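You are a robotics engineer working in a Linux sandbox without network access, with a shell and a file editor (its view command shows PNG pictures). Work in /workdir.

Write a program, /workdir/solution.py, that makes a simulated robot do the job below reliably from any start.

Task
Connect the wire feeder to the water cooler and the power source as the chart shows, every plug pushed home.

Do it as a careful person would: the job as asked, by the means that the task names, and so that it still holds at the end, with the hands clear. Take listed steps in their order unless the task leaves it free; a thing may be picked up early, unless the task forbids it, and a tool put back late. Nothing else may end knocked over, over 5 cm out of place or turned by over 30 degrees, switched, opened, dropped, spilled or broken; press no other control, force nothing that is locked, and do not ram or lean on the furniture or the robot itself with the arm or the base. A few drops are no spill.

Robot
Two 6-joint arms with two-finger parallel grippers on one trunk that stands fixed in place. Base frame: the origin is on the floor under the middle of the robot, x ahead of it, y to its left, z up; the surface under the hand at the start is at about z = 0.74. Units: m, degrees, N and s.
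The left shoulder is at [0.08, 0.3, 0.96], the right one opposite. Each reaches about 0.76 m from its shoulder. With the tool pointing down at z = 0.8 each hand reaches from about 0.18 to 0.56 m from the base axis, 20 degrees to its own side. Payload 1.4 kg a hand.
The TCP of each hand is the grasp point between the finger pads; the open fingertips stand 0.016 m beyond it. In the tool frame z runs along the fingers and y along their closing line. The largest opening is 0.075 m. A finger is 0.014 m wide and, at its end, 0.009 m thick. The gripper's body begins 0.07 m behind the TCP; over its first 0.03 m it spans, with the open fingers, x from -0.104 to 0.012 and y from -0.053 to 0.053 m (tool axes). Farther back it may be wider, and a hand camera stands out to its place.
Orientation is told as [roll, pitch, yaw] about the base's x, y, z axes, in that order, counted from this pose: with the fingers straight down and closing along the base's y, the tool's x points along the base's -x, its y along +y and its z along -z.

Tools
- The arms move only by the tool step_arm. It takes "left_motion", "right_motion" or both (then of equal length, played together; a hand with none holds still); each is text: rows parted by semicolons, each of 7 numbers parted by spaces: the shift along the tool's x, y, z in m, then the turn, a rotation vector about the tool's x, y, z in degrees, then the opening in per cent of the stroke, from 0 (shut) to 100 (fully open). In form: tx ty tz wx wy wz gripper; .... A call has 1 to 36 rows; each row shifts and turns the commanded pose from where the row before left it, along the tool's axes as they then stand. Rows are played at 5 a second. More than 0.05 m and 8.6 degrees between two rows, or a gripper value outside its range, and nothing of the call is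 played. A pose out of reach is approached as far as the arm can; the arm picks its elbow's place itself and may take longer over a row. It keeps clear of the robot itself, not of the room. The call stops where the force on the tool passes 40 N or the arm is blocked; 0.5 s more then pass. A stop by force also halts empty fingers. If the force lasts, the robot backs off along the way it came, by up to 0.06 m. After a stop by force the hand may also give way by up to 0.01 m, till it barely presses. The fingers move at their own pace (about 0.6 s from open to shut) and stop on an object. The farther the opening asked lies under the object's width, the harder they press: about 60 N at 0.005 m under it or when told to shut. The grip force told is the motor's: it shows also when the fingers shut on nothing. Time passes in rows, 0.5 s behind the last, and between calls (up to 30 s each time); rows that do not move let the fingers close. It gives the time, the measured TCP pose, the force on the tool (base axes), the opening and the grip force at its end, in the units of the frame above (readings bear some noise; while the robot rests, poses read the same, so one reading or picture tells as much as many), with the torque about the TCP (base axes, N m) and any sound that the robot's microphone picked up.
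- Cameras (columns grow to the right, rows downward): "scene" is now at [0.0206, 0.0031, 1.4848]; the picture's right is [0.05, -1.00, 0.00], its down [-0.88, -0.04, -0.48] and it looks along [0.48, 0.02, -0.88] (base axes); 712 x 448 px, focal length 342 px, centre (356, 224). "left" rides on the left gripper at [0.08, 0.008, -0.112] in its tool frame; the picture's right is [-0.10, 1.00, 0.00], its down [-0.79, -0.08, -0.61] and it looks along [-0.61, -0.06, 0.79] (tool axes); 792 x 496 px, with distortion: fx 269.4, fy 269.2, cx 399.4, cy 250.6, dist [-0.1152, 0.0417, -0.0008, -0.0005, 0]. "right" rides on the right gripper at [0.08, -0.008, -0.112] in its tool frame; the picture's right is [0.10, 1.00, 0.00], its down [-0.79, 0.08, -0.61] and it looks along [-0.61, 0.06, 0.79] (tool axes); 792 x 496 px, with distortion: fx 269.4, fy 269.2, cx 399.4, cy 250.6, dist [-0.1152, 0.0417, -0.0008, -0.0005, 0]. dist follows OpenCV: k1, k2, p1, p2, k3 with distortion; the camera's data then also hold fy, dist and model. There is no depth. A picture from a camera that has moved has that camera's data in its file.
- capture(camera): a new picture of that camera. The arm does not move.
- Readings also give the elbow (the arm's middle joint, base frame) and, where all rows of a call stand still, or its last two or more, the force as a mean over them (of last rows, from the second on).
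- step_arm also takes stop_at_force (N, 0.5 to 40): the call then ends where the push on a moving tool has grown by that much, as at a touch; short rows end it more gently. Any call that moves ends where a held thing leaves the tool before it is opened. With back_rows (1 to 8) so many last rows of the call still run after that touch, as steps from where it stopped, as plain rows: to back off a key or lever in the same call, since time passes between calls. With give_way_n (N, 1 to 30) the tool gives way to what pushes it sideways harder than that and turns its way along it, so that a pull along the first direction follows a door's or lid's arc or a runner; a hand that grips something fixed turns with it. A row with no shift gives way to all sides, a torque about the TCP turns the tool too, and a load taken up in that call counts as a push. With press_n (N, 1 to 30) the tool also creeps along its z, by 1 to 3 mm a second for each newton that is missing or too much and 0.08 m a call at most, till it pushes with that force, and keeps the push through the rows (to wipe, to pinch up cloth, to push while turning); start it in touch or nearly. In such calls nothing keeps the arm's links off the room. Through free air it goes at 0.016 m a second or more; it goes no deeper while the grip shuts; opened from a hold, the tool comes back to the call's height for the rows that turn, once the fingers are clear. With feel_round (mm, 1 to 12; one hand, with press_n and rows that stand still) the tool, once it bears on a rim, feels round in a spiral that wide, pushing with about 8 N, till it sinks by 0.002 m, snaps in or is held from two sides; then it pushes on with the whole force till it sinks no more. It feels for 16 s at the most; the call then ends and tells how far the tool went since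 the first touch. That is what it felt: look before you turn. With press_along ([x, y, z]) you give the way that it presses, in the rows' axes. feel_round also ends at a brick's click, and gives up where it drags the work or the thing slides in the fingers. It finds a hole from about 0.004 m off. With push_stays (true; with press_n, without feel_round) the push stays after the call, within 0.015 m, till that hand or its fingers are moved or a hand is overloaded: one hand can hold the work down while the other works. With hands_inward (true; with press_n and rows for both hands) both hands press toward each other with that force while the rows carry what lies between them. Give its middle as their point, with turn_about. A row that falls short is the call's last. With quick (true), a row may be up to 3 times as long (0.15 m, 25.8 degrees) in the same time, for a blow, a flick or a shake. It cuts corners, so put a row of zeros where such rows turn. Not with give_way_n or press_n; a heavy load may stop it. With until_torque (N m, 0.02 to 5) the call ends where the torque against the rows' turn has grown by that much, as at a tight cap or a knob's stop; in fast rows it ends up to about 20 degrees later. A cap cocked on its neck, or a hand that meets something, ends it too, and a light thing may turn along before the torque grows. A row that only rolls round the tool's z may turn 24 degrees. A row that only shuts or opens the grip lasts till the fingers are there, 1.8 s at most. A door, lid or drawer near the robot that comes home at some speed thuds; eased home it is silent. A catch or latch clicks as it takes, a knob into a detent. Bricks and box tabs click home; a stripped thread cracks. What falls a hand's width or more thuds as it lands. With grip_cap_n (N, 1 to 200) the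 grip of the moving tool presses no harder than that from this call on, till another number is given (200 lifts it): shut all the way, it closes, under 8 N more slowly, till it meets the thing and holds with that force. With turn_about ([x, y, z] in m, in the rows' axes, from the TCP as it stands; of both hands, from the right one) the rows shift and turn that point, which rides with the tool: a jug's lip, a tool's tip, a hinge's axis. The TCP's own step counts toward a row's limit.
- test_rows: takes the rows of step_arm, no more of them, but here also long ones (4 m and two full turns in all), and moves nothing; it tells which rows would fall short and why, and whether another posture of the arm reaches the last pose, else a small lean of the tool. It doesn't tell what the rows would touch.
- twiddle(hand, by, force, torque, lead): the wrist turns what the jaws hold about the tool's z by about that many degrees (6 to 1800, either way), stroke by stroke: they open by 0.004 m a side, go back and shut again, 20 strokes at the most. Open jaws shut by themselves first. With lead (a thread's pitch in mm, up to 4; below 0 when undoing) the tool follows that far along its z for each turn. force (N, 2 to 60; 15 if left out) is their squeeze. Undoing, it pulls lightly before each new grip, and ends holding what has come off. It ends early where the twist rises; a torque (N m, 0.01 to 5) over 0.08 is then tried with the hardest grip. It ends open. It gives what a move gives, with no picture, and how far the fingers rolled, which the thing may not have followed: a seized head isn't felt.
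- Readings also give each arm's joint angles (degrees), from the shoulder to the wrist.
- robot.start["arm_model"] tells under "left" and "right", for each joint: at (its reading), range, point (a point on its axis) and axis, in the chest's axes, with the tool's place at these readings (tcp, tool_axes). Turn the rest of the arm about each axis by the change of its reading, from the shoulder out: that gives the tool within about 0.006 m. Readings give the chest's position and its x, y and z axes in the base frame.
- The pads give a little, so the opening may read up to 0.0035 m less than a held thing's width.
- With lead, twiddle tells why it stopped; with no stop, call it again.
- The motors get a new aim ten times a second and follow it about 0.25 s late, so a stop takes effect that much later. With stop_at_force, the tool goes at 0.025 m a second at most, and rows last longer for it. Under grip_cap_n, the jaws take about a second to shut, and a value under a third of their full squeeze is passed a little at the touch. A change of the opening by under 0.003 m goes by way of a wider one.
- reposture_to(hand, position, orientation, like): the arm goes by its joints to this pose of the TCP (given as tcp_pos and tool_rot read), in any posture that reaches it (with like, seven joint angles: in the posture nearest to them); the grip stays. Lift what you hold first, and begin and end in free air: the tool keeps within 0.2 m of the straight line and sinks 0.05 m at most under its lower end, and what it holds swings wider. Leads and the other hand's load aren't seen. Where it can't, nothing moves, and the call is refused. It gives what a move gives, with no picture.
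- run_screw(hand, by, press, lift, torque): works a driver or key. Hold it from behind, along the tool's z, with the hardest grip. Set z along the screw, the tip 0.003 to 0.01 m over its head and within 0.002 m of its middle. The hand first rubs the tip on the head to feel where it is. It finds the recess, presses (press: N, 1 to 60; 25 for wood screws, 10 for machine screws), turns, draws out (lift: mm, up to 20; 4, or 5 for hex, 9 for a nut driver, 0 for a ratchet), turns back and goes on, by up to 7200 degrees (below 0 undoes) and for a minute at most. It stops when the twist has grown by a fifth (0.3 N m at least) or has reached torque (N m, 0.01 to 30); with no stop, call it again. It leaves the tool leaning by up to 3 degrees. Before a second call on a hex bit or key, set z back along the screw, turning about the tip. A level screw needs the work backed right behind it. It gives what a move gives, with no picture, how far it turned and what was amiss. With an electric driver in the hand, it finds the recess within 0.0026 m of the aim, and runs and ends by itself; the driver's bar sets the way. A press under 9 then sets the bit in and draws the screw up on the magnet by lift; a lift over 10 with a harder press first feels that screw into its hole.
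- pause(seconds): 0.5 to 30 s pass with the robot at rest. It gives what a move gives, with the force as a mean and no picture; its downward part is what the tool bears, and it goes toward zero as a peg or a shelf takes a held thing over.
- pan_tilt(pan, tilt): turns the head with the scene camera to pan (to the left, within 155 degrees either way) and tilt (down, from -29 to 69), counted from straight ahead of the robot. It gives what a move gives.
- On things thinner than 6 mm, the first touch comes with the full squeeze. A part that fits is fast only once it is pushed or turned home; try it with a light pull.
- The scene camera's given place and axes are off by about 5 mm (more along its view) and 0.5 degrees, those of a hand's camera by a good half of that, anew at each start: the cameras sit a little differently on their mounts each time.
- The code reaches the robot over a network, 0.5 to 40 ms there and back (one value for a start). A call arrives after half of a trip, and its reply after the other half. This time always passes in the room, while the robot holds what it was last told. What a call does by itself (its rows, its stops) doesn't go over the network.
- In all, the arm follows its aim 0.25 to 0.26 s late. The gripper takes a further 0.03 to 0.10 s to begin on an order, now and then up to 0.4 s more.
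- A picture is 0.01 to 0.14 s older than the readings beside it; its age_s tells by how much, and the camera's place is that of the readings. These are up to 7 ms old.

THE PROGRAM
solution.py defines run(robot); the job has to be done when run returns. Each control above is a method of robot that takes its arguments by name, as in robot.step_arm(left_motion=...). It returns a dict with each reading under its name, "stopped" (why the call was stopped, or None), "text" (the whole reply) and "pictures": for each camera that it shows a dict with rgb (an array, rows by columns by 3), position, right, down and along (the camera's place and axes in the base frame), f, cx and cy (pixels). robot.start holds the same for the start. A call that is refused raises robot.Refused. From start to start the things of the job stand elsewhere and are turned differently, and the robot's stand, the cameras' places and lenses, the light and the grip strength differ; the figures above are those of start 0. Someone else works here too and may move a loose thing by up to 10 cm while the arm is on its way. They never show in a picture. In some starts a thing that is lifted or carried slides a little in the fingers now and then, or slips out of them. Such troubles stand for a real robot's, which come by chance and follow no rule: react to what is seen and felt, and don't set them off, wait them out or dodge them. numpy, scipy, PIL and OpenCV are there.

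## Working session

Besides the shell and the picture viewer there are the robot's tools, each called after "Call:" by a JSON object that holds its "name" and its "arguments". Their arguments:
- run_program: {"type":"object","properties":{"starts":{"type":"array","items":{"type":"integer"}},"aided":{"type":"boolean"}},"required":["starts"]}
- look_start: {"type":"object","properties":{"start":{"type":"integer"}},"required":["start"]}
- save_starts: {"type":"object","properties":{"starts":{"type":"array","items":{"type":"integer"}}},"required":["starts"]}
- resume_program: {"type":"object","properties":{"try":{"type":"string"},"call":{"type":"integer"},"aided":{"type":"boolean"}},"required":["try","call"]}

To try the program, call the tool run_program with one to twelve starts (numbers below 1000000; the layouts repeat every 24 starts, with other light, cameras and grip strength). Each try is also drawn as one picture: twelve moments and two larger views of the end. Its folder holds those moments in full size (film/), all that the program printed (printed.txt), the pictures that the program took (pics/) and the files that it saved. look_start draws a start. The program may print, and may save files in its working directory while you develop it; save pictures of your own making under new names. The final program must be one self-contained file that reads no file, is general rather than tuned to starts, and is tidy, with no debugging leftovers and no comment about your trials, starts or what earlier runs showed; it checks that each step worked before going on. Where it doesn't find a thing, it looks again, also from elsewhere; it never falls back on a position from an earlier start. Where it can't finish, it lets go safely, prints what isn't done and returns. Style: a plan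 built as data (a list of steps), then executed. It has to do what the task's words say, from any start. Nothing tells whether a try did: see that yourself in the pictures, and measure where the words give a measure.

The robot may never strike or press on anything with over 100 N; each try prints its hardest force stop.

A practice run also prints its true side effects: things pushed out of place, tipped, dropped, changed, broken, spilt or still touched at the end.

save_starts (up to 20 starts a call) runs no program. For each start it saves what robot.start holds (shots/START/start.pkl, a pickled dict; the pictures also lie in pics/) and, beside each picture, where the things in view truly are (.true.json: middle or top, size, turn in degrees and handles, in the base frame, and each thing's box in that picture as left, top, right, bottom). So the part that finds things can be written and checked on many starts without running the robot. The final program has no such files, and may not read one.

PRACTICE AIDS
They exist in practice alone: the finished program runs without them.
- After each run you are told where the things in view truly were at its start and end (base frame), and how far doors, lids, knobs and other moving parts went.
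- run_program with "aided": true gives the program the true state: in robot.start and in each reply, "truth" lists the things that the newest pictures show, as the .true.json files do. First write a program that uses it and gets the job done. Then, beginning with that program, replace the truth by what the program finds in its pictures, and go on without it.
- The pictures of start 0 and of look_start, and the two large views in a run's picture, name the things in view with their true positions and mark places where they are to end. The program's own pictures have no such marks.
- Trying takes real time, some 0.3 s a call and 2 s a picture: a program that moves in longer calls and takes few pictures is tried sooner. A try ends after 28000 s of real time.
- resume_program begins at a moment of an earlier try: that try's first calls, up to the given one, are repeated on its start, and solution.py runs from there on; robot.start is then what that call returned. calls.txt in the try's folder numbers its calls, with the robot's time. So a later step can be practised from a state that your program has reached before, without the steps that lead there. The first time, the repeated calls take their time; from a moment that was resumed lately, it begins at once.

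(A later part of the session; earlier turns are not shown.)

```bash
cd /workdir; ls; wc -l src/*.py dev/*.py; cat src/p1_model.py
```

```text
dev
old
pics
runs
shots
solution.py
src
start0
   312 src/p1_model.py
   189 src/p2_view.py
   242 src/p3_calib.py
   267 src/p4_leads.py
   271 src/p5_motion.py
   344 src/p6_holds.py
   528 src/p7_job.py
    20 dev/a1.py
    14 dev/a2.py
    20 dev/a3.py
    10 dev/a4.py
    46 dev/ba0.py
     4 dev/build.py
    41 dev/c1.py
    26 dev/c2.py
    10 dev/c3.py
    35 dev/c4.py
    25 dev/cam.py
    18 dev/cov.py
    14 dev/d1.py
    14 dev/dbg.py
    39 dev/e1.py
     9 dev/e10.py
    21 dev/e2.py
    26 dev/e3.py
    31 dev/e4.py
    65 dev/e5.py
    25 dev/e6.py
    23 dev/e7.py
    19 dev/e8.py
     8 dev/e9.py
     8 dev/ed.py
    12 dev/edge.py
    19 dev/en.py
    15 dev/f0.py
    35 dev/f1.py
    22 dev/f2.py
    17 dev/f3.py
    42 dev/f4.py
    19 dev/grid.py
   132 dev/harness.py
    19 dev/hv.py
    22 dev/ih.py
    19 dev/ih2.py
    15 dev/jl.py
    23 dev/kin.py
    12 dev/last.py
    15 dev/lay.py
    13 dev/mont.py
     9 dev/mp.py
   106 dev/off.py
    18 dev/path.py
    16 dev/pl.py
    16 dev/pu.py
    12 dev/reach.py
    15 dev/rid.py
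     8 dev/rl.py
    31 dev/sm.py
  2153 dev/sol.py
    11 dev/st.py
     3 dev/stub.py
    19 dev/t1.py
    13 dev/t2.py
    17 dev/t3.py
    16 dev/t4.py
    22 dev/t5.py
    16 dev/tl.py
    12 dev/tr.py
    97 dev/trk.py
    37 dev/tw.py
    10 dev/w1.py
    22 dev/w2.py
    27 dev/x1.py
    52 dev/x2.py
    17 dev/x2v.py
    21 dev/x3.py
    30 dev/x4.py
    32 dev/x5.py
    59 dev/xl.py
    10 dev/zoom.py
  6102 total
"""Connect the wire feeder to the water cooler and the power source as the chart shows.

The job is a list of steps (see make_plan), one for each plug. Lengths are in metres and angles in
radians. The arms' readings are some degrees off, so every picture of the machines' front panels
also refines a calibration, and all planning is done in the calibrated frame.
"""
from contextlib import suppress
from dataclasses import dataclass, field, replace

import cv2
import numpy as np
from scipy.sparse.csgraph import dijkstra
from scipy.spatial.transform import Rotation

MM = 1e-3
DEG = np.pi / 180
UP = np.array([0.0, 0.0, 1.0])

# ------------------------------------------------------------------------------ the things

TABLE = 0.74
SOCKET_ROW = TABLE + 0.055
WALL = 0.32  # from the middle of the cooler to the bench's left end

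# The chart: each lead joins two sockets, which are ringed in its colour.
CHART = {
    "blue": (("feeder", "IN"), ("cooler", "OUT")),
    "red": (("feeder", "OUT"), ("cooler", "IN")),
    "green": (("feeder", "GAS"), ("power", "GAS")),
    "grey": (("feeder", "CTRL"), ("power", "CTRL")),
    "black": (("feeder", "PLUS"), ("power", "PLUS")),
}


@dataclass
class Design:
    """A machine. Places on its front panel are in mm: to the right of its middle, and above its
    lower row of sockets."""
    width: float
    depth: float
    top: float
    paint: str
    sockets: dict
    screws: tuple
    band: tuple
    prints: tuple = ()
    knobs: tuple = ()


MACHINES = {
    "cooler": Design(0.17, 0.24, 0.94, "blue", {"blue": (-40, 0), "red": (40, 0)},
                     screws=(72, -33, 99.5), band=(-78, 78, 111, 137),
                     prints=tuple((-56, 56, v - 2.3, v + 2.3) for v in (56, 65, 74.2, 83.3, 92.3))),
    "feeder": Design(0.29, 0.27, 0.94, "",
                     {"blue": (-110, 0), "red": (-55, 60), "green": (0, 0), "grey": (55, 60),
                      "black": (110, 0)},
                     screws=(131, -33, 99), band=(-136.5, 136.5, 110, 136.5)),
    "power": Design(0.20, 0.30, 0.96, "red", {"green": (-62, 0), "grey": (0, 60), "black": (62, 0)},
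                    screws=(86, -33, 118), band=(-92, 92, 127.7, 155),
                    prints=((-75.6, -31.4, 95.3, 116.4),), knobs=((56, 103),)),
}
RING_RADIUS = 19.3 * MM


@dataclass
class Lead:
    """A lead and how its plugs are held. The parts of a plug run from its tip backward, each as
    (start, end, radius at the start, radius at the end, look) in mm; the last is the cable."""
    parts: tuple
    radius: float
    pin: float
    hold_at: float
    lean: float

    @property
    def length(self):
        return self.parts[-1][0] * MM

    @property
    def cable_radius(self):
        return self.parts[-1][2] * MM

    @property
    def look(self):
        return self.parts[-1][4]


def hose(colour):
    return Lead(((0, 14, 3.5, 3.5, "brass"), (14, 23, 8.3, 8.3, "brass"), (23, 56, 9, 9, colour),
                 (56, 68, 4.5, 4.5, colour)), 9 * MM, 14 * MM, 53 * MM, 47 * DEG)


LEADS = {
    "blue": hose("blue"),
    "red": hose("red"),
    "green": hose("green"),
    "grey": Lead(((0, 14, 8.5, 8.5, "neutral"), (14, 46, 11.7, 11.7, "light"), (46, 62, 8.5, 6, "dark"),
                  (62, 74, 4.5, 4.5, "light")), 12 * MM, 14 * MM, 50 * MM, 48.5 * DEG),
    "black": Lead(((0, 20, 6, 6, "brass"), (20, 64, 12.5, 12.5, "dark"), (64, 82, 9.7, 6.5, "dark"),
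                   (82, 94, 5, 5, "dark")), 13 * MM, 20 * MM, 62 * MM, 46 * DEG),
}
CABLE_LENGTH = 0.444
STIFF_END = 0.04  # so much of a cable goes straight on from where it is held
BEND_LENGTH = 0.105  # along so much of a hanging cable its slant falls to a third

# ------------------------------------------------------------------------------ geometry


def unit(v):
    return v / np.linalg.norm(v, axis=-1, keepdims=True)


def wrapped(angle):
    return (angle + np.pi) % (2 * np.pi) - np.pi


def spin(axis, angle):
    """Rotation matrices about one coordinate axis."""
    angle = np.asarray(angle, float)
    i, j = (axis + 1) % 3, (axis + 2) % 3
    m = np.zeros(angle.shape + (3, 3))
    m[..., axis, axis] = 1
    m[..., i, i] = m[..., j, j] = np.cos(angle)
    m[..., j, i] = np.sin(angle)
    m[..., i, j] = -np.sin(angle)
    return m


def turn(vector):
    return Rotation.from_rotvec(vector).as_matrix()


def turn_vector(matrix):
    return Rotation.from_matrix(matrix).as_rotvec()


def apply(axes, v):
    return (axes @ np.asarray(v, float)[..., None])[..., 0]


def grid(*ranges):
    """All combinations of the given values, one to a row."""
    return np.stack(np.meshgrid(*ranges, indexing="ij"), -1).reshape(-1, len(ranges))


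@dataclass
class Pose:
    """A place and three axes (the matrix's columns), or an array of them."""
    at: np.ndarray
    axes: np.ndarray

    def __post_init__(self):
        if self.at.shape != self.axes.shape[:-1]:
            shape = np.broadcast_shapes(self.at.shape, self.axes.shape[:-1])
            self.at, self.axes = np.broadcast_to(self.at, shape), np.broadcast_to(self.axes, shape + (3,))

    def __matmul__(self, other):
        return Pose(self.at + apply(self.axes, other.at), self.axes @ other.axes)

    def __getitem__(self, index):
        return Pose(self.at[index], self.axes[index])

    def inverse(self):
        back = np.swapaxes(self.axes, -1, -2)
        return Pose(-apply(back, self.at), back)

    def points(self, local):
        return self.at[..., None, :] + np.asarray(local, float) @ np.swapaxes(self.axes, -1, -2)

    def moved(self, shift):
        return Pose(self.at + shift, self.axes)

    def nudged(self, twist):
        """Shifted and turned by six numbers in its own axes."""
        return self @ Pose(np.asarray(twist, float)[..., :3], turn(np.asarray(twist, float)[..., 3:]))

    def toward(self, other, share):
        share = np.asarray(share, float)[..., None]
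        return Pose(self.at + share * (other.at - self.at),
                    self.axes @ turn(share * turn_vector(self.axes.T @ other.axes)))

    @property
    def ahead(self):
        return self.axes[..., 0]

    @property
    def heading(self):
        return np.arctan2(self.axes[..., 1, 0], self.axes[..., 0, 0])


def distances(points, others):
    """From each point to each of the others."""
    squares = np.square(points).sum(-1)[..., None] + np.square(others).sum(-1) - 2 * points @ others.T
    return np.sqrt(squares.clip(0))


def level(x, y, z, heading):
    x, y, z, heading = np.broadcast_arrays(x, y, z, heading)
    return Pose(np.stack([x, y, z], -1).astype(float), spin(2, heading))


def on_panel(places):
    """Panel places (mm) in the panel's frame, whose x points into the machine."""
    places = np.asarray(places, float) * MM
    return np.stack([0 * places[..., 0], -places[..., 0], places[..., 1]], -1)


def tool_axes(heading, lean, roll=0.0):
    """Fingers down, leaning toward the heading and rolled about it; the jaws close across it."""
    return spin(2, heading) @ spin(0, roll) @ spin(1, np.pi - np.asarray(lean, float))


@dataclass
class Box:
    pose: Pose
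    low: tuple
    high: tuple

    def distance(self, points):
        middle, half = np.add(self.high, self.low) / 2, np.subtract(self.high, self.low) / 2
        out = np.abs((points - self.pose.at) @ self.pose.axes - middle) - half
        return np.linalg.norm(np.maximum(out, 0), axis=-1) + np.minimum(out.max(-1), 0)

    def hit_by(self, origin, rays):
        """How far each ray goes before it enters the box (infinite if it misses)."""
        origin = (origin - self.pose.at) @ self.pose.axes
        rays = rays @ self.pose.axes + 1e-9
        a, b = (self.low - origin) / rays, (self.high - origin) / rays
        enter, leave = np.minimum(a, b).max(-1), np.maximum(a, b).min(-1)
        return np.where((enter < leave) & (enter > 0), enter, np.inf)


# ------------------------------------------------------------------------------ the robot

SIDES = {"left": 1, "right": -1}
STROKE = 0.075
UPPER_ARM, FOREARM, FOREARM_BEND, WRIST_LINK = 0.26405, 0.25224, 13.76 * DEG, 0.0741
WRIST_TO_TCP = np.array([0.0441, 0.0, 0.1662])
JOINT_RANGE = np.array([[-140, 140], [-88, 118], [21, 175], [-88, 88], [2, 178], [-118, 118]]) * DEG
JOINT_STIFFNESS = np.array([400, 400, 400, 20, 20, 20])
BASE = level(0, 0, 0, 0)
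TRUNK = (Box(BASE, (-0.09, -0.44, 0.805), (0.16, 0.44, 0.862)),
         Box(BASE, (-0.12, -0.12, 0.0), (0.10, 0.12, 0.81)),
         Box(BASE, (-0.12, -0.05, 0.86), (0.03, 0.05, 1.40)))
SHOULDERS = tuple(Box(level(0.06, 0.3 * way, 0.86, 0), (-0.05, -0.05, 0), (0.06, 0.05, 0.1)) for way in (-1, 1))

# Balls (x, y, z, radius in mm, tool frame) that fill one finger, from its pad, and the gripper.
FINGER_BALLS = MM * np.array([
    (0, 4, 11, 7), (-2, 7, -10, 9), (-22, 6, -10, 8), (-4, 12, -36, 12), (-28, 12, -36, 12),
    (-50, 8, -34, 9), (-1, 17, -56, 9), (-45, 17, -56, 9), (-70, 8, -47, 8), (-93, 5, -56, 8),
    (-93, 18, -56, 8)])
GRIPPER_BALLS = MM * np.array(
    [(x, y, -74, 11) for x in (-6, -35, -64, -92) for y in (-43, -15, 15, 43)]
    + [(-88, 0, -92, 16), (-44, 0, -105, 30), (-44, 0, -140, 30), (-44, 0, -175, 30),
       (20, 0, -118, 8), (50, 0, -118, 8), (85, 0, -118, 16)])
WRIST_BALLS = MM * np.array(
    [(x, 22 * np.cos(a), 22 * np.sin(a), 16) for x in (-60, -88) for a in np.arange(6) * np.pi / 3]
    + [(-45, 0, -40, 22), (0, -15, -74, 36), (0, 15, -74, 36)])


def skeleton(side, q):
    """The shoulder, the forearm's frame at the elbow, the wrist's frame and the tool."""
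    q1, q2, q3, q4, q5, q6 = np.moveaxis(np.asarray(q, float), -1, 0)
    plane = spin(2, -q1)
    shoulder = np.array([0.06, 0.3 * SIDES[side], 0.96]) + 0.02 * plane[..., 0]
    elbow = Pose(shoulder + UPPER_ARM * (plane @ spin(1, q2))[..., 2], plane @ spin(1, q2 + q3))
    wrist_axes = plane @ spin(1, q2 + q3 + q4)
    wrist = Pose(elbow.at + FOREARM * (plane @ spin(1, q2 + q3 - FOREARM_BEND))[..., 2]
                 + WRIST_LINK * wrist_axes[..., 2], wrist_axes)
    axes = wrist_axes @ spin(0, np.pi / 2 - q5) @ spin(2, -q6)
    return shoulder, elbow, wrist, Pose(wrist.at + axes @ WRIST_TO_TCP, axes)


def forward(side, q):
    return skeleton(side, q)[-1]


def backward(side, tool):
    """The joint angles for a tool pose, elbow up. Where it is too far away, the elbow is stretched beyond its range."""
    wrist = tool.at - tool.axes @ WRIST_TO_TCP - [0.06, 0.3 * SIDES[side], 0.96]
    azimuth = np.arctan2(wrist[..., 1], wrist[..., 0])
    m = spin(2, -azimuth) @ tool.axes
    pitch = np.arctan2(m[..., 0, 2], m[..., 2, 2]) % (2 * np.pi)
    out = np.hypot(wrist[..., 0], wrist[..., 1]) - 0.02 - WRIST_LINK * np.sin(pitch)
    up = wrist[..., 2] - WRIST_LINK * np.cos(pitch)
    bend = np.arccos(np.clip((out ** 2 + up ** 2 - UPPER_ARM ** 2 - FOREARM ** 2) / (2 * UPPER_ARM * FOREARM), -1, 1))
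    q2 = np.arctan2(out, up) - np.arctan2(FOREARM * np.sin(bend), UPPER_ARM + FOREARM * np.cos(bend))
    q3 = bend + FOREARM_BEND
    return np.stack([-azimuth, q2, q3, pitch - q2 - q3, np.pi / 2 + np.arcsin(np.clip(m[..., 1, 2], -1, 1)),
                     -np.arctan2(m[..., 1, 0], m[..., 1, 1])], -1)


def overstretched(q):
    return q[..., 2] < FOREARM_BEND + 1e-6


def hand_balls(opening):
    finger = FINGER_BALLS + [0, opening / 2, 0, 0]
    return np.vstack([finger, finger * [1, -1, 1, 1], GRIPPER_BALLS])


def arm_balls(side, q, opening):
    """Centres and radii of balls that fill an arm: the hand's first, the upper arm's last."""
    shoulder, elbow, wrist, tool = skeleton(side, q)
    hand = hand_balls(opening)
    forearm = [(-0.06, 0, z) for z in (0.2, 0.15, 0.1, 0.05)] + [(-0.02, 0, 0)]
    upper = shoulder[..., None, :] + np.array([[0.8], [0.6], [0.4], [0.2]]) * (elbow.at - shoulder)[..., None, :]
    centres = [tool.points(hand[:, :3]), wrist.points(WRIST_BALLS[:, :3]), elbow.points(forearm), upper]
    radii = [hand[:, 3], WRIST_BALLS[:, 3], [0.035, 0.035, 0.038, 0.055, 0.068], [0.04] * 4]
    return np.concatenate(centres, -2), np.concatenate(radii)
```

```bash
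cd /workdir; cat src/p7_job.py
```

```text
# ------------------------------------------------------------------------------ the job

STILL = level(0, 0, 0, 0)
MOVES, SEARCHES, STROKES = 20, 2, 10
FLEX = 0.0003  # how far an arm bends, unknown to its readings, for each newton
PUSHES = ((7, 0.0006), (13, 0.0015), (20, 0.003), (26, 0.003), (31, 0.003), (35, 0.003))  # newtons, and the depth they must reach
PULLS = (4, 10, 16, 22)
INWARD = np.array([MM, 0, 0])
WIGGLE = 2 * DEG * np.array([(1, 0), (0, 1), (-1, 0), (0, -1), (0, 0)])


class Push:
    """Feels for a socket with a held plug, and pushes it home. Places are those of its tip in the socket's frame."""

    def __init__(self, job, side, mouth, plug):
        self.job, self.body, self.side, self.mouth, self.plug = job, job.body, side, mouth, plug
        self.frame = level(*mouth.at, mouth.heading)
        self.likeliest = MM * np.array([0, 0.5 + 0.7 * SIDES[side], 0.5])
        self.wind_up = np.zeros(3)
        self.lag = STILL

    @property
    def tip(self):
        return (self.frame.inverse() @ self.job.tool(self.side) @ self.plug).at

    @property
    def clicked(self):
        return "snap" in self.body.heard

    def tool_at(self, place, tilt=(0, 0)):
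        return self.mouth.moved(self.frame.axes @ place).nudged([0, 0, 0, 0, *tilt]) @ self.plug.inverse()

    def command(self, place, force=0, tilt=(0, 0)):
        """What keeps the soft wrist at a place while the tip bears on with a force."""
        q = backward(self.side, self.job.as_read(self.side, self.tool_at(place + self.wind_up, tilt)))
        tips = forward(self.side, q + 1e-5 * np.vstack([np.zeros(6), np.eye(6)])).points([self.plug.at])[:, 0]
        torque = (tips[1:] - tips[0]) / 1e-5 @ self.mouth.ahead * force
        return forward(self.side, q + torque / JOINT_STIFFNESS) @ self.lag

    def play(self, *commands):
        self.body.play({self.side: commands}, pace=0.2)

    def run_up(self, place):
        """Draws back and comes slowly up to a place, so that the joints' friction always acts the same way."""
        back = np.r_[place[0] - 0.005, self.tip[1:]]
        self.play(self.command(back), *(self.command(place - short * INWARD) for short in (8, 8, 6.5, 5, 3.5, 2, 1, 0)))
        self.wind_up += 0.7 * (place - self.tip)

    def find_rim(self):
        """Touches the socket beside its hole. Returns how deep that is."""
        beside = self.likeliest + [0, -0.007 * SIDES[self.side], 0.002]
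        self.job.settle(self.side, self.tool_at(beside - 16 * INWARD))
        self.lag = self.body.read[self.side].inverse() @ self.body.aim[self.side]
        self.run_up(beside - 8 * INWARD)
        for depth in range(-5, 10, 2):
            self.play(self.command(beside + (depth - 1) * INWARD), self.command(beside + depth * INWARD))
            if self.tip[0] < (depth - 2.3) * MM:
                break
        force = PUSHES[0][0]
        self.play(self.command(self.tip + INWARD, force / 2), self.command(self.tip + 2 * INWARD, force))
        return self.tip[0] - FLEX * force

    def drive(self, rim):
        """Pushes ever harder, as long as the plug seems to be in the hole, till it clicks. Returns how deep it has gone."""
        entry = self.tip
        depth = entry[0] - rim
        for force, least in PUSHES:
            last = -1
            while last + 0.001 < depth < 0.035 and not self.clicked:
                place = self.tip + 2 * INWARD + 0.25 * (entry - self.tip) * [0, 1, 1]
                rising = [self.command(place - INWARD, force - 3)] if last < 0 else []
                self.play(*rising, *(self.command(place, force, tilt) for tilt in (WIGGLE if force > 30 else WIGGLE[-1:])))
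                last, depth = depth, self.tip[0] - FLEX * force - rim
            if depth < least:
                break
        return depth

    def run(self):
        rim = self.find_rim()
        spots = MM * grid([0], np.arange(-8, 8.1, 0.5), np.arange(-8, 8.1, 0.5))
        chance = (1 + np.square((spots - self.likeliest) / 0.005).sum(1)) ** -2
        for _ in range(STROKES):
            aim = spots[np.argmax(chance)] + [rim, 0, 0.0007]
            self.run_up(aim - 3 * INWARD)
            self.play(*(self.command(aim + depth * INWARD) for depth in (-2, -1, 0, 1)))
            touch = self.tip
            depth = self.drive(rim)
            if self.clicked:
                return self.play(self.command(np.r_[rim + depth, touch[1:]]))
            if depth > PUSHES[-1][1]:
                for pull in PULLS:
                    if self.tip[0] > rim:
                        self.play(self.command(self.tip - 6 * INWARD, -pull))
                raise Setback("the plug did not click home")
            apart = np.square(spots - touch)[:, 1:].sum(1)
            chance *= 1 - 0.95 * np.exp(-apart / 0.002 ** 2)
            chance *= 1 - 0.5 * np.exp(-np.square(spots + [0, 0, 0.0007] - aim)[:, 1:].sum(1) / 0.001 ** 2)
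            if depth > PUSHES[0][1]:
                chance *= 0.2 + np.exp(-apart / 0.003 ** 2)
        raise Setback("the plug did not find the socket")


class Job:
    def __init__(self, robot):
        self.robot = robot
        self.body = Body(robot)
        mounts = {side: self.body.read[side].inverse() @ View(side, robot.start["pictures"][side]).read for side in SIDES}
        self.calibration = Calibration(self.body.read, mounts)
        self.drift = {side: STILL for side in SIDES}
        self.mounted = set()
        self.arms = []
        self.seated = []
        self.holds = {}
        self.tried = []
        self.misses = self.searches = 0
        self.way_out = {}

    # --- seeing

    def view(self, camera, picture=None):
        """A picture with its pose, its looks and the robot marked in it."""
        view = View(camera, picture or self.robot.capture(camera=camera)["pictures"][camera])
        if camera in SIDES and camera not in self.mounted and self.body.opening[camera] > STROKE - 0.002:
            if self.calibration.fit_mount(view, STROKE):
                self.mounted.add(camera)
        view.pose = self.calibration.camera(view)
        view.mark_trunk()
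        for side in SIDES:
            if side == camera:
                view.mark_hand(self.calibration.mount[side], self.body.opening[side])
            else:
                centres, radii = self.balls(side)
                view.mark_balls(centres, radii + 0.008)
        view.classify()
        return view

    def look(self, camera, picture=None, wide=False):
        """A picture that has also been used to correct the calibration."""
        view = self.view(camera, picture)
        if camera == "scene" and not self.holds:
            self.calibration.find_machines(view)
        view.anchored = self.calibration.update(view, view.robot, wide)
        if camera in SIDES and not view.anchored:
            view.anchored = self.calibration.update(view, view.robot, wide=True)
        if camera in SIDES:
            self.drift[camera] = view.pose @ self.calibration.camera(view).inverse()
        return view

    def bench(self, camera):
        return Bench(self.look(camera), self.calibration, self.seated)

    def lookout(self, side, wanted):
        """The pose with room for an arm that comes nearest to the wanted (back, left, heading, lean) at the feeder."""
        places = grid(np.arange(0.1, 0.25, 0.03), np.arange(-0.48, 0.49, 0.04), wanted[2] + np.arange(-40, 41, 20) * DEG,
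                      np.array([10, 28, 47]) * DEG)
        back, left, heading, lean = places.T
        spots = self.calibration.panel("feeder") @ level(-back, left, 0.11 - 0.06 * lean, heading)
        tools = Pose(spots.at, tool_axes(spots.heading, lean))
        gap = self.room(side).clearance_at(tools, STROKE)
        merit = np.minimum(gap, 0.035) - np.abs(places - wanted) @ [0.05, 0.02, 0.01, 0.01]
        best = np.argmax(np.where(gap > 0.02, merit, -1))
        return (tools[best], merit[best]) if gap[best] > 0.02 else (None, -1)

    def benches(self):
        """The bench as the head sees it, then as a hand sees it toward the left and toward the right."""
        yield self.bench("scene")
        for way in SIDES.values():
            lookouts = {side: self.lookout(side, (0.17, -0.05 * way, 90 * DEG * way, 28 * DEG)) for side in self.arms}
            side = max(lookouts, key=lambda side: lookouts[side][1])
            if lookouts[side][0] is not None:
                self.go({side: lookouts[side][0]})
                bench = self.bench(side)
                self.park(side)
                yield bench

    # --- moving

    def joints(self, side):
        return self.calibration.true_joints(side, self.body.read[side])

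    def balls(self, side):
        return self.calibration.balls(side, self.joints(side), self.body.opening[side])

    def tool(self, side):
        return self.drift[side] @ self.calibration.true_tool(side, self.body.read[side])

    def as_read(self, side, tool):
        return self.calibration.read_tool(side, self.drift[side].inverse() @ tool)

    def room(self, side, alone=False):
        far = other(side)
        if alone:
            return Room(side, self.calibration, self.seated)
        return Room(side, self.calibration, self.seated, self.balls(far), self.hanging(far).at if list(self.holds) == [far] else -UP)

    def room_beside(self, side, far_tool):
        """An arm's room when the other arm's tool is at a pose."""
        far = other(side)
        return Room(side, self.calibration, self.seated, self.calibration.balls(far, self.calibration.joints(far, far_tool), 0.03))

    def anchor(self, colour):
        """Where the cable leaves the lead's seated plug, if there is one."""
        return next((socket_outlet(self.calibration, *end) for end in self.seated if end[0] == colour), None)

    def outlet(self, side):
        return self.holds[side].outlet(self.tool(side) @ self.holds[side].in_hand)

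    def hanging(self, side):
        """Poses along the lead that hangs from this hand, down to the tip of its other plug."""
        return dangling(self.outlet(side), self.holds[side].hanging_length)

    @property
    def cable(self):
        """How much cable there is between the hands, or between one hand and the other plug."""
        return CABLE_LENGTH + sum(hold.cable - CABLE_LENGTH for hold in self.holds.values())

    def go(self, goals, pace=1.0):
        """Takes one arm or both by a clear way to tool poses."""
        goal = np.array([self.calibration.joints(side, tool) for side, tool in goals.items()])
        if overstretched(goal).any():
            raise Setback("a place is out of reach")
        movers = [Mover(self.room(side, alone=len(goals) == 2), max(self.body.opening[side], self.body.grip[side]),
                        self.holds[side].load if side in self.holds else np.zeros((0, 3))) for side in goals]
        ties = []
        for side in set(goals) & set(self.holds):
            ties = [self.anchor(self.holds[side].colour), *(self.outlet(far) for far in self.holds if far not in goals)]
        ties = [tie.points([(STIFF_END, 0, 0)])[0] for tie in ties if tie]
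        route = Router(movers, ties, tether_length(self.cable)).route(np.array([self.joints(side) for side in goals]), goal)
        self.drift.update({side: STILL for side in goals})
        self.body.move({side: forward(side, self.calibration.read_joints(side, route[:, i])) for i, side in enumerate(goals)},
                       pace=pace, rest=1)
        for side in goals:
            if np.linalg.norm(self.body.read[side].at - self.body.aim[side].at) > 0.03:
                raise Setback(f"the {side} arm fell short")

    def glide(self, side, *tools, pace=0.5, **options):
        self.body.move({side: [self.as_read(side, tool) for tool in tools]}, pace=pace, **options)

    def settle(self, side, tool, within=0.0007):
        """Glides to a pose, and makes up for what the soft joints leave short."""
        for _ in range(3):
            self.glide(side, tool, rest=1)
            if not within < np.linalg.norm(self.tool(side).at - tool.at) < 0.008:
                break

    def park(self, side):
        missing = PARKED - self.calibration.read_joints(side, self.joints(side))
        if np.abs(missing).max() > 6 * DEG:
            self.go({side: self.calibration.tool(side, self.joints(side) + missing)})

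    # --- choosing what to take

    def open_machines(self, colour):
        return [machine for machine, _ in CHART[colour] if (colour, machine) not in self.seated]

    def free_ends(self, bench, colour):
        """The sightings of a lead's ends that are in no socket."""
        lead, anchor = LEADS[colour], self.anchor(colour)
        ends = bench.ends(lead)
        if anchor:
            ends = [end for end in ends if 0.15 < np.linalg.norm((end.plug.at - anchor.at)[:2]) < CABLE_LENGTH + lead.length + 0.01]
            return (ends or sorted(bench.lost_ends(lead), key=lambda end: -np.linalg.norm(end.plug.at - anchor.at)))[:1]
        if len(ends) < 2:
            ends += [lost for lost in bench.lost_ends(lead) if all(np.linalg.norm(lost.plug.at - end.plug.at) > 0.2 for end in ends)]
        return ends[:2]

    def holds_in_view(self, bench, colour):
        anchor, holds = self.anchor(colour), []
        for end in self.free_ends(bench, colour):
            for side in self.arms:
                room, machine = self.room(side), self.open_machines(colour)[0] if anchor else machine_for(colour, side)
                holds += moving_holds(room, colour, machine, end, anchor)
                if anchor and end.match > 0 and side == own_side(colour, machine):
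                    holds += ready_holds(room, colour, machine, end)
        return holds

    def worth(self, hold):
        """A hold's merit, less something if it is like one that has been tried, if its plug is in doubt or if it is the other arm's end."""
        alike = sum((side, ready) == (hold.side, hold.ready) and np.linalg.norm(at - hold.spine.at) < 0.025 for side, ready, at in self.tried)
        inward = max(-SIDES[hold.side] * hold.spine.ahead @ self.calibration.panel("feeder").axes[:, 1], 0)
        return hold.merit - 0.008 * alike ** 2 - (alike > 2) - 0.04 * max(0.5 - hold.sighting.match, 0) - 0.008 * inward

    def choose_hold(self, colour):
        """The best hold on a lead that lies on the bench; or None. While no plug of it can be had, the hands look too."""
        best = None
        for bench in self.benches():
            holds = [hold for hold in self.holds_in_view(bench, colour) if self.worth(hold) > -0.3]
            best = max(filter(None, [best, *holds]), key=self.worth, default=None)
            if best and best.sighting.match > 0:
                break
        return best

    # --- handling leads

    def aim_again(self, hold):
        """The hold, corrected sideways by a look from close behind."""
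        bench, lead = self.bench(hold.side), hold.lead
        if hold.behind > lead.length:
            spine, match = bench.cable_near(lead, hold.spine)
        else:
            plug, match = bench.plug_near(lead, hold.sighting.plug)
            spine = plug @ hold.sighting.plug.inverse() @ hold.spine
        if match > PLUG_MATCH:
            spine = spine.moved((spine.inverse() @ hold.spine).at[0] * spine.ahead)
            if room_to_grasp(self.room(hold.side), hold.tools_at(spine), hold.radius) > -0.001:
                return replace(hold, spine=spine)
        if bench.shows("wood", hold.spine.points(grid(np.linspace(-0.015, 0.015, 7), [0], [0]))).mean() > 0:
            raise Setback("it is not where it was seen")
        return hold

    def touch_down(self, side, tool, above):
        """Lowers the tool to a pose, or till it bears on something. Returns how far it stays above the pose."""
        self.way_out[side] = above
        self.glide(side, tool.toward(above, 0.85), tool.toward(above, 0.55), rest=1)
        with suppress(Setback):
            self.glide(side, tool, pace=0.1, stop_at_force=15)
        return (self.tool(side).at - tool.at)[2]

    def close_on(self, hold, plug):
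        """Shuts the fingers on a lead whose plug is at this pose, and notes how it then lies between them."""
        self.body.set_grip(hold.side, 0)
        width = self.body.opening[hold.side]
        if not -0.0045 < width - 2 * hold.radius < 0.002:
            raise Setback("the fingers did not close on it alone")
        plug = self.tool(hold.side).inverse() @ plug
        plug = Pose(plug.at * [1, 0, 1], spin(1, np.arctan2(plug.ahead[0], plug.ahead[2]) - np.pi / 2))
        self.holds[hold.side], self.misses = replace(hold, plug=plug, width=width), 0

    def pick_up(self, colour):
        hold = self.choose_hold(colour)
        if not hold:
            self.searches += 1
            raise Setback(f"the {colour} lead is not in view and in reach")
        side = hold.side
        self.tried.append((side, hold.ready, hold.spine.at))
        self.body.grip[side] = open_for(hold.radius)
        self.go({side: hold.tools_at(hold.spine)[1]})
        hold = self.aim_again(hold)
        too_high = self.touch_down(side, *hold.tools_at(hold.spine))
        self.close_on(replace(hold, ready=hold.ready and too_high < 0.0075), hold.spine @ level(hold.behind, 0, 0, 0))
        self.back_away()

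    def put_down(self, hold):
        taker = self.room(own_side(hold.colour, hold.machine), alone=True)
        tool, above = hold.tools_at(*place_to_lay(self.room(hold.side), self.bench("scene"), hold, taker, self.anchor(hold.colour)))
        self.go({hold.side: above}, pace=0.5)
        self.touch_down(hold.side, tool.toward(above, 0.04), above)
        del self.holds[hold.side]

    def hoist(self, hold):
        """Lifts a lead by its held end till it hangs free. What lies on it slides off."""
        room, spot = self.room(hold.side), hanging_spot(self.room(other(hold.side), alone=True), hold.lead)
        for tool in filter(None, (leaving_pose(room, hold, self.outlet(hold.side), spot), hoisting_pose(room, hold, spot))):
            self.go({hold.side: tool}, pace=0.5)

    def spread(self):
        """Brings both hands to where the lead sags between them, high over the bench."""
        middle = self.calibration.front @ level(-0.18, -self.calibration.front.at[1], 0.36, 0)
        self.go({side: spread_pose(self.room(side, alone=True), hold, middle, self.cable) for side, hold in self.holds.items()})

    def let_go(self, hold):
        """Of two held ends, lets this one hang from the other."""
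        side, keeper = hold.side, self.holds[other(hold.side)]
        high = hoisting_pose(self.room(keeper.side, alone=True), keeper, hanging_spot(self.room(side, alone=True), hold.lead))
        low = releasing_pose(self.room_beside(side, high), hold, keeper.outlet(high @ keeper.in_hand), self.cable)
        self.spread()
        self.go({keeper.side: high, side: low})
        del self.holds[side]
        self.body.set_grip(side, STROKE)
        self.glide(side, low.moved(0.07 * (low @ hold.in_hand).axes[:, 2]))

    def take_hanging(self, far):
        """Takes the plug that hangs from the other hand's hold, ready for its socket. It is seen anew from each pose on the way."""
        side, lead = other(far.side), far.lead
        self.body.grip[side] = STROKE
        plug, sights = facing(self.room(side), lead, self.hanging(far.side)[-1]), []
        self.go({side: taking_poses(lead, plug)[0]})
        for stage, doubt in enumerate((0.06, 0.015, 0.005)):
            sights.append(Sight(self.view(side)))
            plug, match = fit_hanging(sights, lead, plug, doubt)
            if match < PLUG_MATCH:
                raise Setback("the plug does not hang where it should")
            plug = plug if stage else facing(self.room(side), lead, plug)
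            self.way_out[side], *nearer = taking_poses(lead, plug)
            self.settle(side, nearer[min(stage, 1)])
        self.close_on(replace(far, side=side, machine=machine_for(far.colour, side), behind=lead.hold_at, radius=lead.radius,
                              flip=0, lean=lead.lean, roll=0, cable=CABLE_LENGTH, ready=True), plug)
        del self.way_out[side]

    def plug_in(self, hold):
        """Takes a held plug to its socket, with the other end following if that is held too, and pushes it home."""
        side, partner = hold.side, self.holds.get(other(hold.side))

        def mouth_now():
            return plugging_pose(self.room(side, alone=True), hold.lead, self.calibration.socket(hold.machine, hold.colour), hold.plug)[0]

        mouth = mouth_now()
        goals = {side: mouth.moved(0.008 * UP - 0.028 * mouth.ahead) @ hold.plug.inverse()}
        hold.ready = False
        if partner:
            goals[partner.side] = following_pose(self.room_beside(partner.side, goals[side]), partner,
                                                 socket_outlet(self.calibration, hold.colour, hold.machine))
            self.spread()
        self.go(goals)
        if abs(self.body.opening[side] - hold.width) > 0.002:
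            raise Setback("the plug has slid in the fingers")
        self.look(side)
        mouth = mouth_now()
        self.way_out[side] = mouth.moved(-0.03 * mouth.ahead) @ hold.plug.inverse()
        Push(self, side, mouth, hold.plug).run()
        self.seated.append((hold.colour, hold.machine))
        del self.holds[side]
        self.way_out[side] = self.tool(side).moved(0.035 * mouth.axes[:, 2] - 0.02 * mouth.ahead)

    def back_away(self):
        while self.way_out:
            self.glide(*self.way_out.popitem())

    def check_holds(self):
        """Notes what has slid in the fingers or out of them."""
        for side, hold in list(self.holds.items()):
            width = self.body.opening[side]
            if width < 0.004:
                print(f"The {hold.colour} lead has slipped out of the {side} hand.")
                del self.holds[side]
            elif abs(width - hold.width) > 0.002:
                hold.ready = False

    def free_hands(self):
        """Opens, backs away and parks each hand that has nothing to hold, in spite of setbacks."""
        for _ in range(3):
            try:
                self.check_holds()
                free = [side for side in SIDES if side not in self.holds]
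                for side in free:
                    if self.body.grip[side] == 0:
                        self.body.set_grip(side, min(STROKE, self.body.opening[side] + 0.015))
                self.back_away()
                for side in free:
                    self.park(side)
                return
            except Setback as setback:
                print(f"Freeing the hands: {setback}")

    def attempt(self, action, *details):
        try:
            action(*details)
        except (Setback, ValueError) as setback:
            print(f"Setback: {setback}")
        self.free_hands()

    def next_move(self, colour):
        """Does the next thing toward seating a lead. Both plugs are taken ready first, so that neither end falls off the bench."""
        holds = sorted(self.holds.values(), key=lambda hold: (hold.ready, hold.machine != "feeder"))
        if not holds:
            self.pick_up(colour)
        elif len(holds) == len(self.open_machines(colour)) and holds[0].ready:
            self.plug_in(holds[0])
        elif len(holds) == 2:
            self.let_go(holds[0])
            self.take_hanging(holds[1])
        elif self.anchor(colour) or self.misses > 2:
            self.put_down(holds[0])
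        else:
            self.misses += 1 if holds[0].sighting.match > 0 else 3
            self.hoist(holds[0])
            self.take_hanging(holds[0])

    def lay_all_down(self):
        for side in 2 * list(self.holds):
            if side in self.holds:
                self.attempt(self.let_go if len(self.holds) == 2 else self.put_down, self.holds[side])
        self.holds.clear()
        self.free_hands()

    def look_close(self, side):
        tool, _ = self.lookout(side, (0.1, 0.12 * SIDES[side], 0, 47 * DEG))
        if tool:
            self.go({side: tool})
            if self.look(side, wide=True).anchored and side not in self.arms:
                self.arms.append(side)

    # --- the steps

    def get_bearings(self):
        """Finds the machines, and the errors of the cameras and of the arms."""
        pictures = self.robot.start["pictures"]
        self.look("scene", pictures["scene"])
        self.arms = [side for side in SIDES if self.look(side, pictures[side], wide=True).anchored]
        self.free_hands()
        self.look("scene")
        for side in SIDES:
            self.attempt(self.look_close, side)

    def lay_out(self, colour):
        """Lays one end of a lead out to the side, where it stays in reach when the other leads hang over the bench."""
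        self.tried = []
        for _ in range(0 if self.anchor(colour) else 3):
            if not self.holds:
                self.attempt(self.pick_up, colour)
        if self.holds:
            self.attempt(self.hoist, *self.holds.values())
        self.lay_all_down()

    def connect(self, colour):
        """Brings this lead's plugs into their sockets, unless they sit there."""
        self.tried, self.searches = [], 0
        for _ in range(MOVES):
            if self.searches < SEARCHES and self.open_machines(colour):
                self.attempt(self.next_move, colour)
        self.lay_all_down()

    def report(self):
        for colour, ends in CHART.items():
            for machine in self.open_machines(colour):
                print(f"Not done: the {colour} lead is not in {dict(ends)[machine]} of the {machine}.")


def make_plan():
    """The leads go in from right to left, and lower sockets before the ones over them. A second round makes good what is missing."""
    right, left = [("connect", colour) for colour in ("black", "green", "grey")], [("connect", "blue"), ("connect", "red")]
    return [("get_bearings",), *right, ("lay_out", "red"), *left, *right, *left, ("report",)]


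def run(robot):
    job = Job(robot)
    for action, *details in make_plan():
        getattr(job, action)(*details)
```

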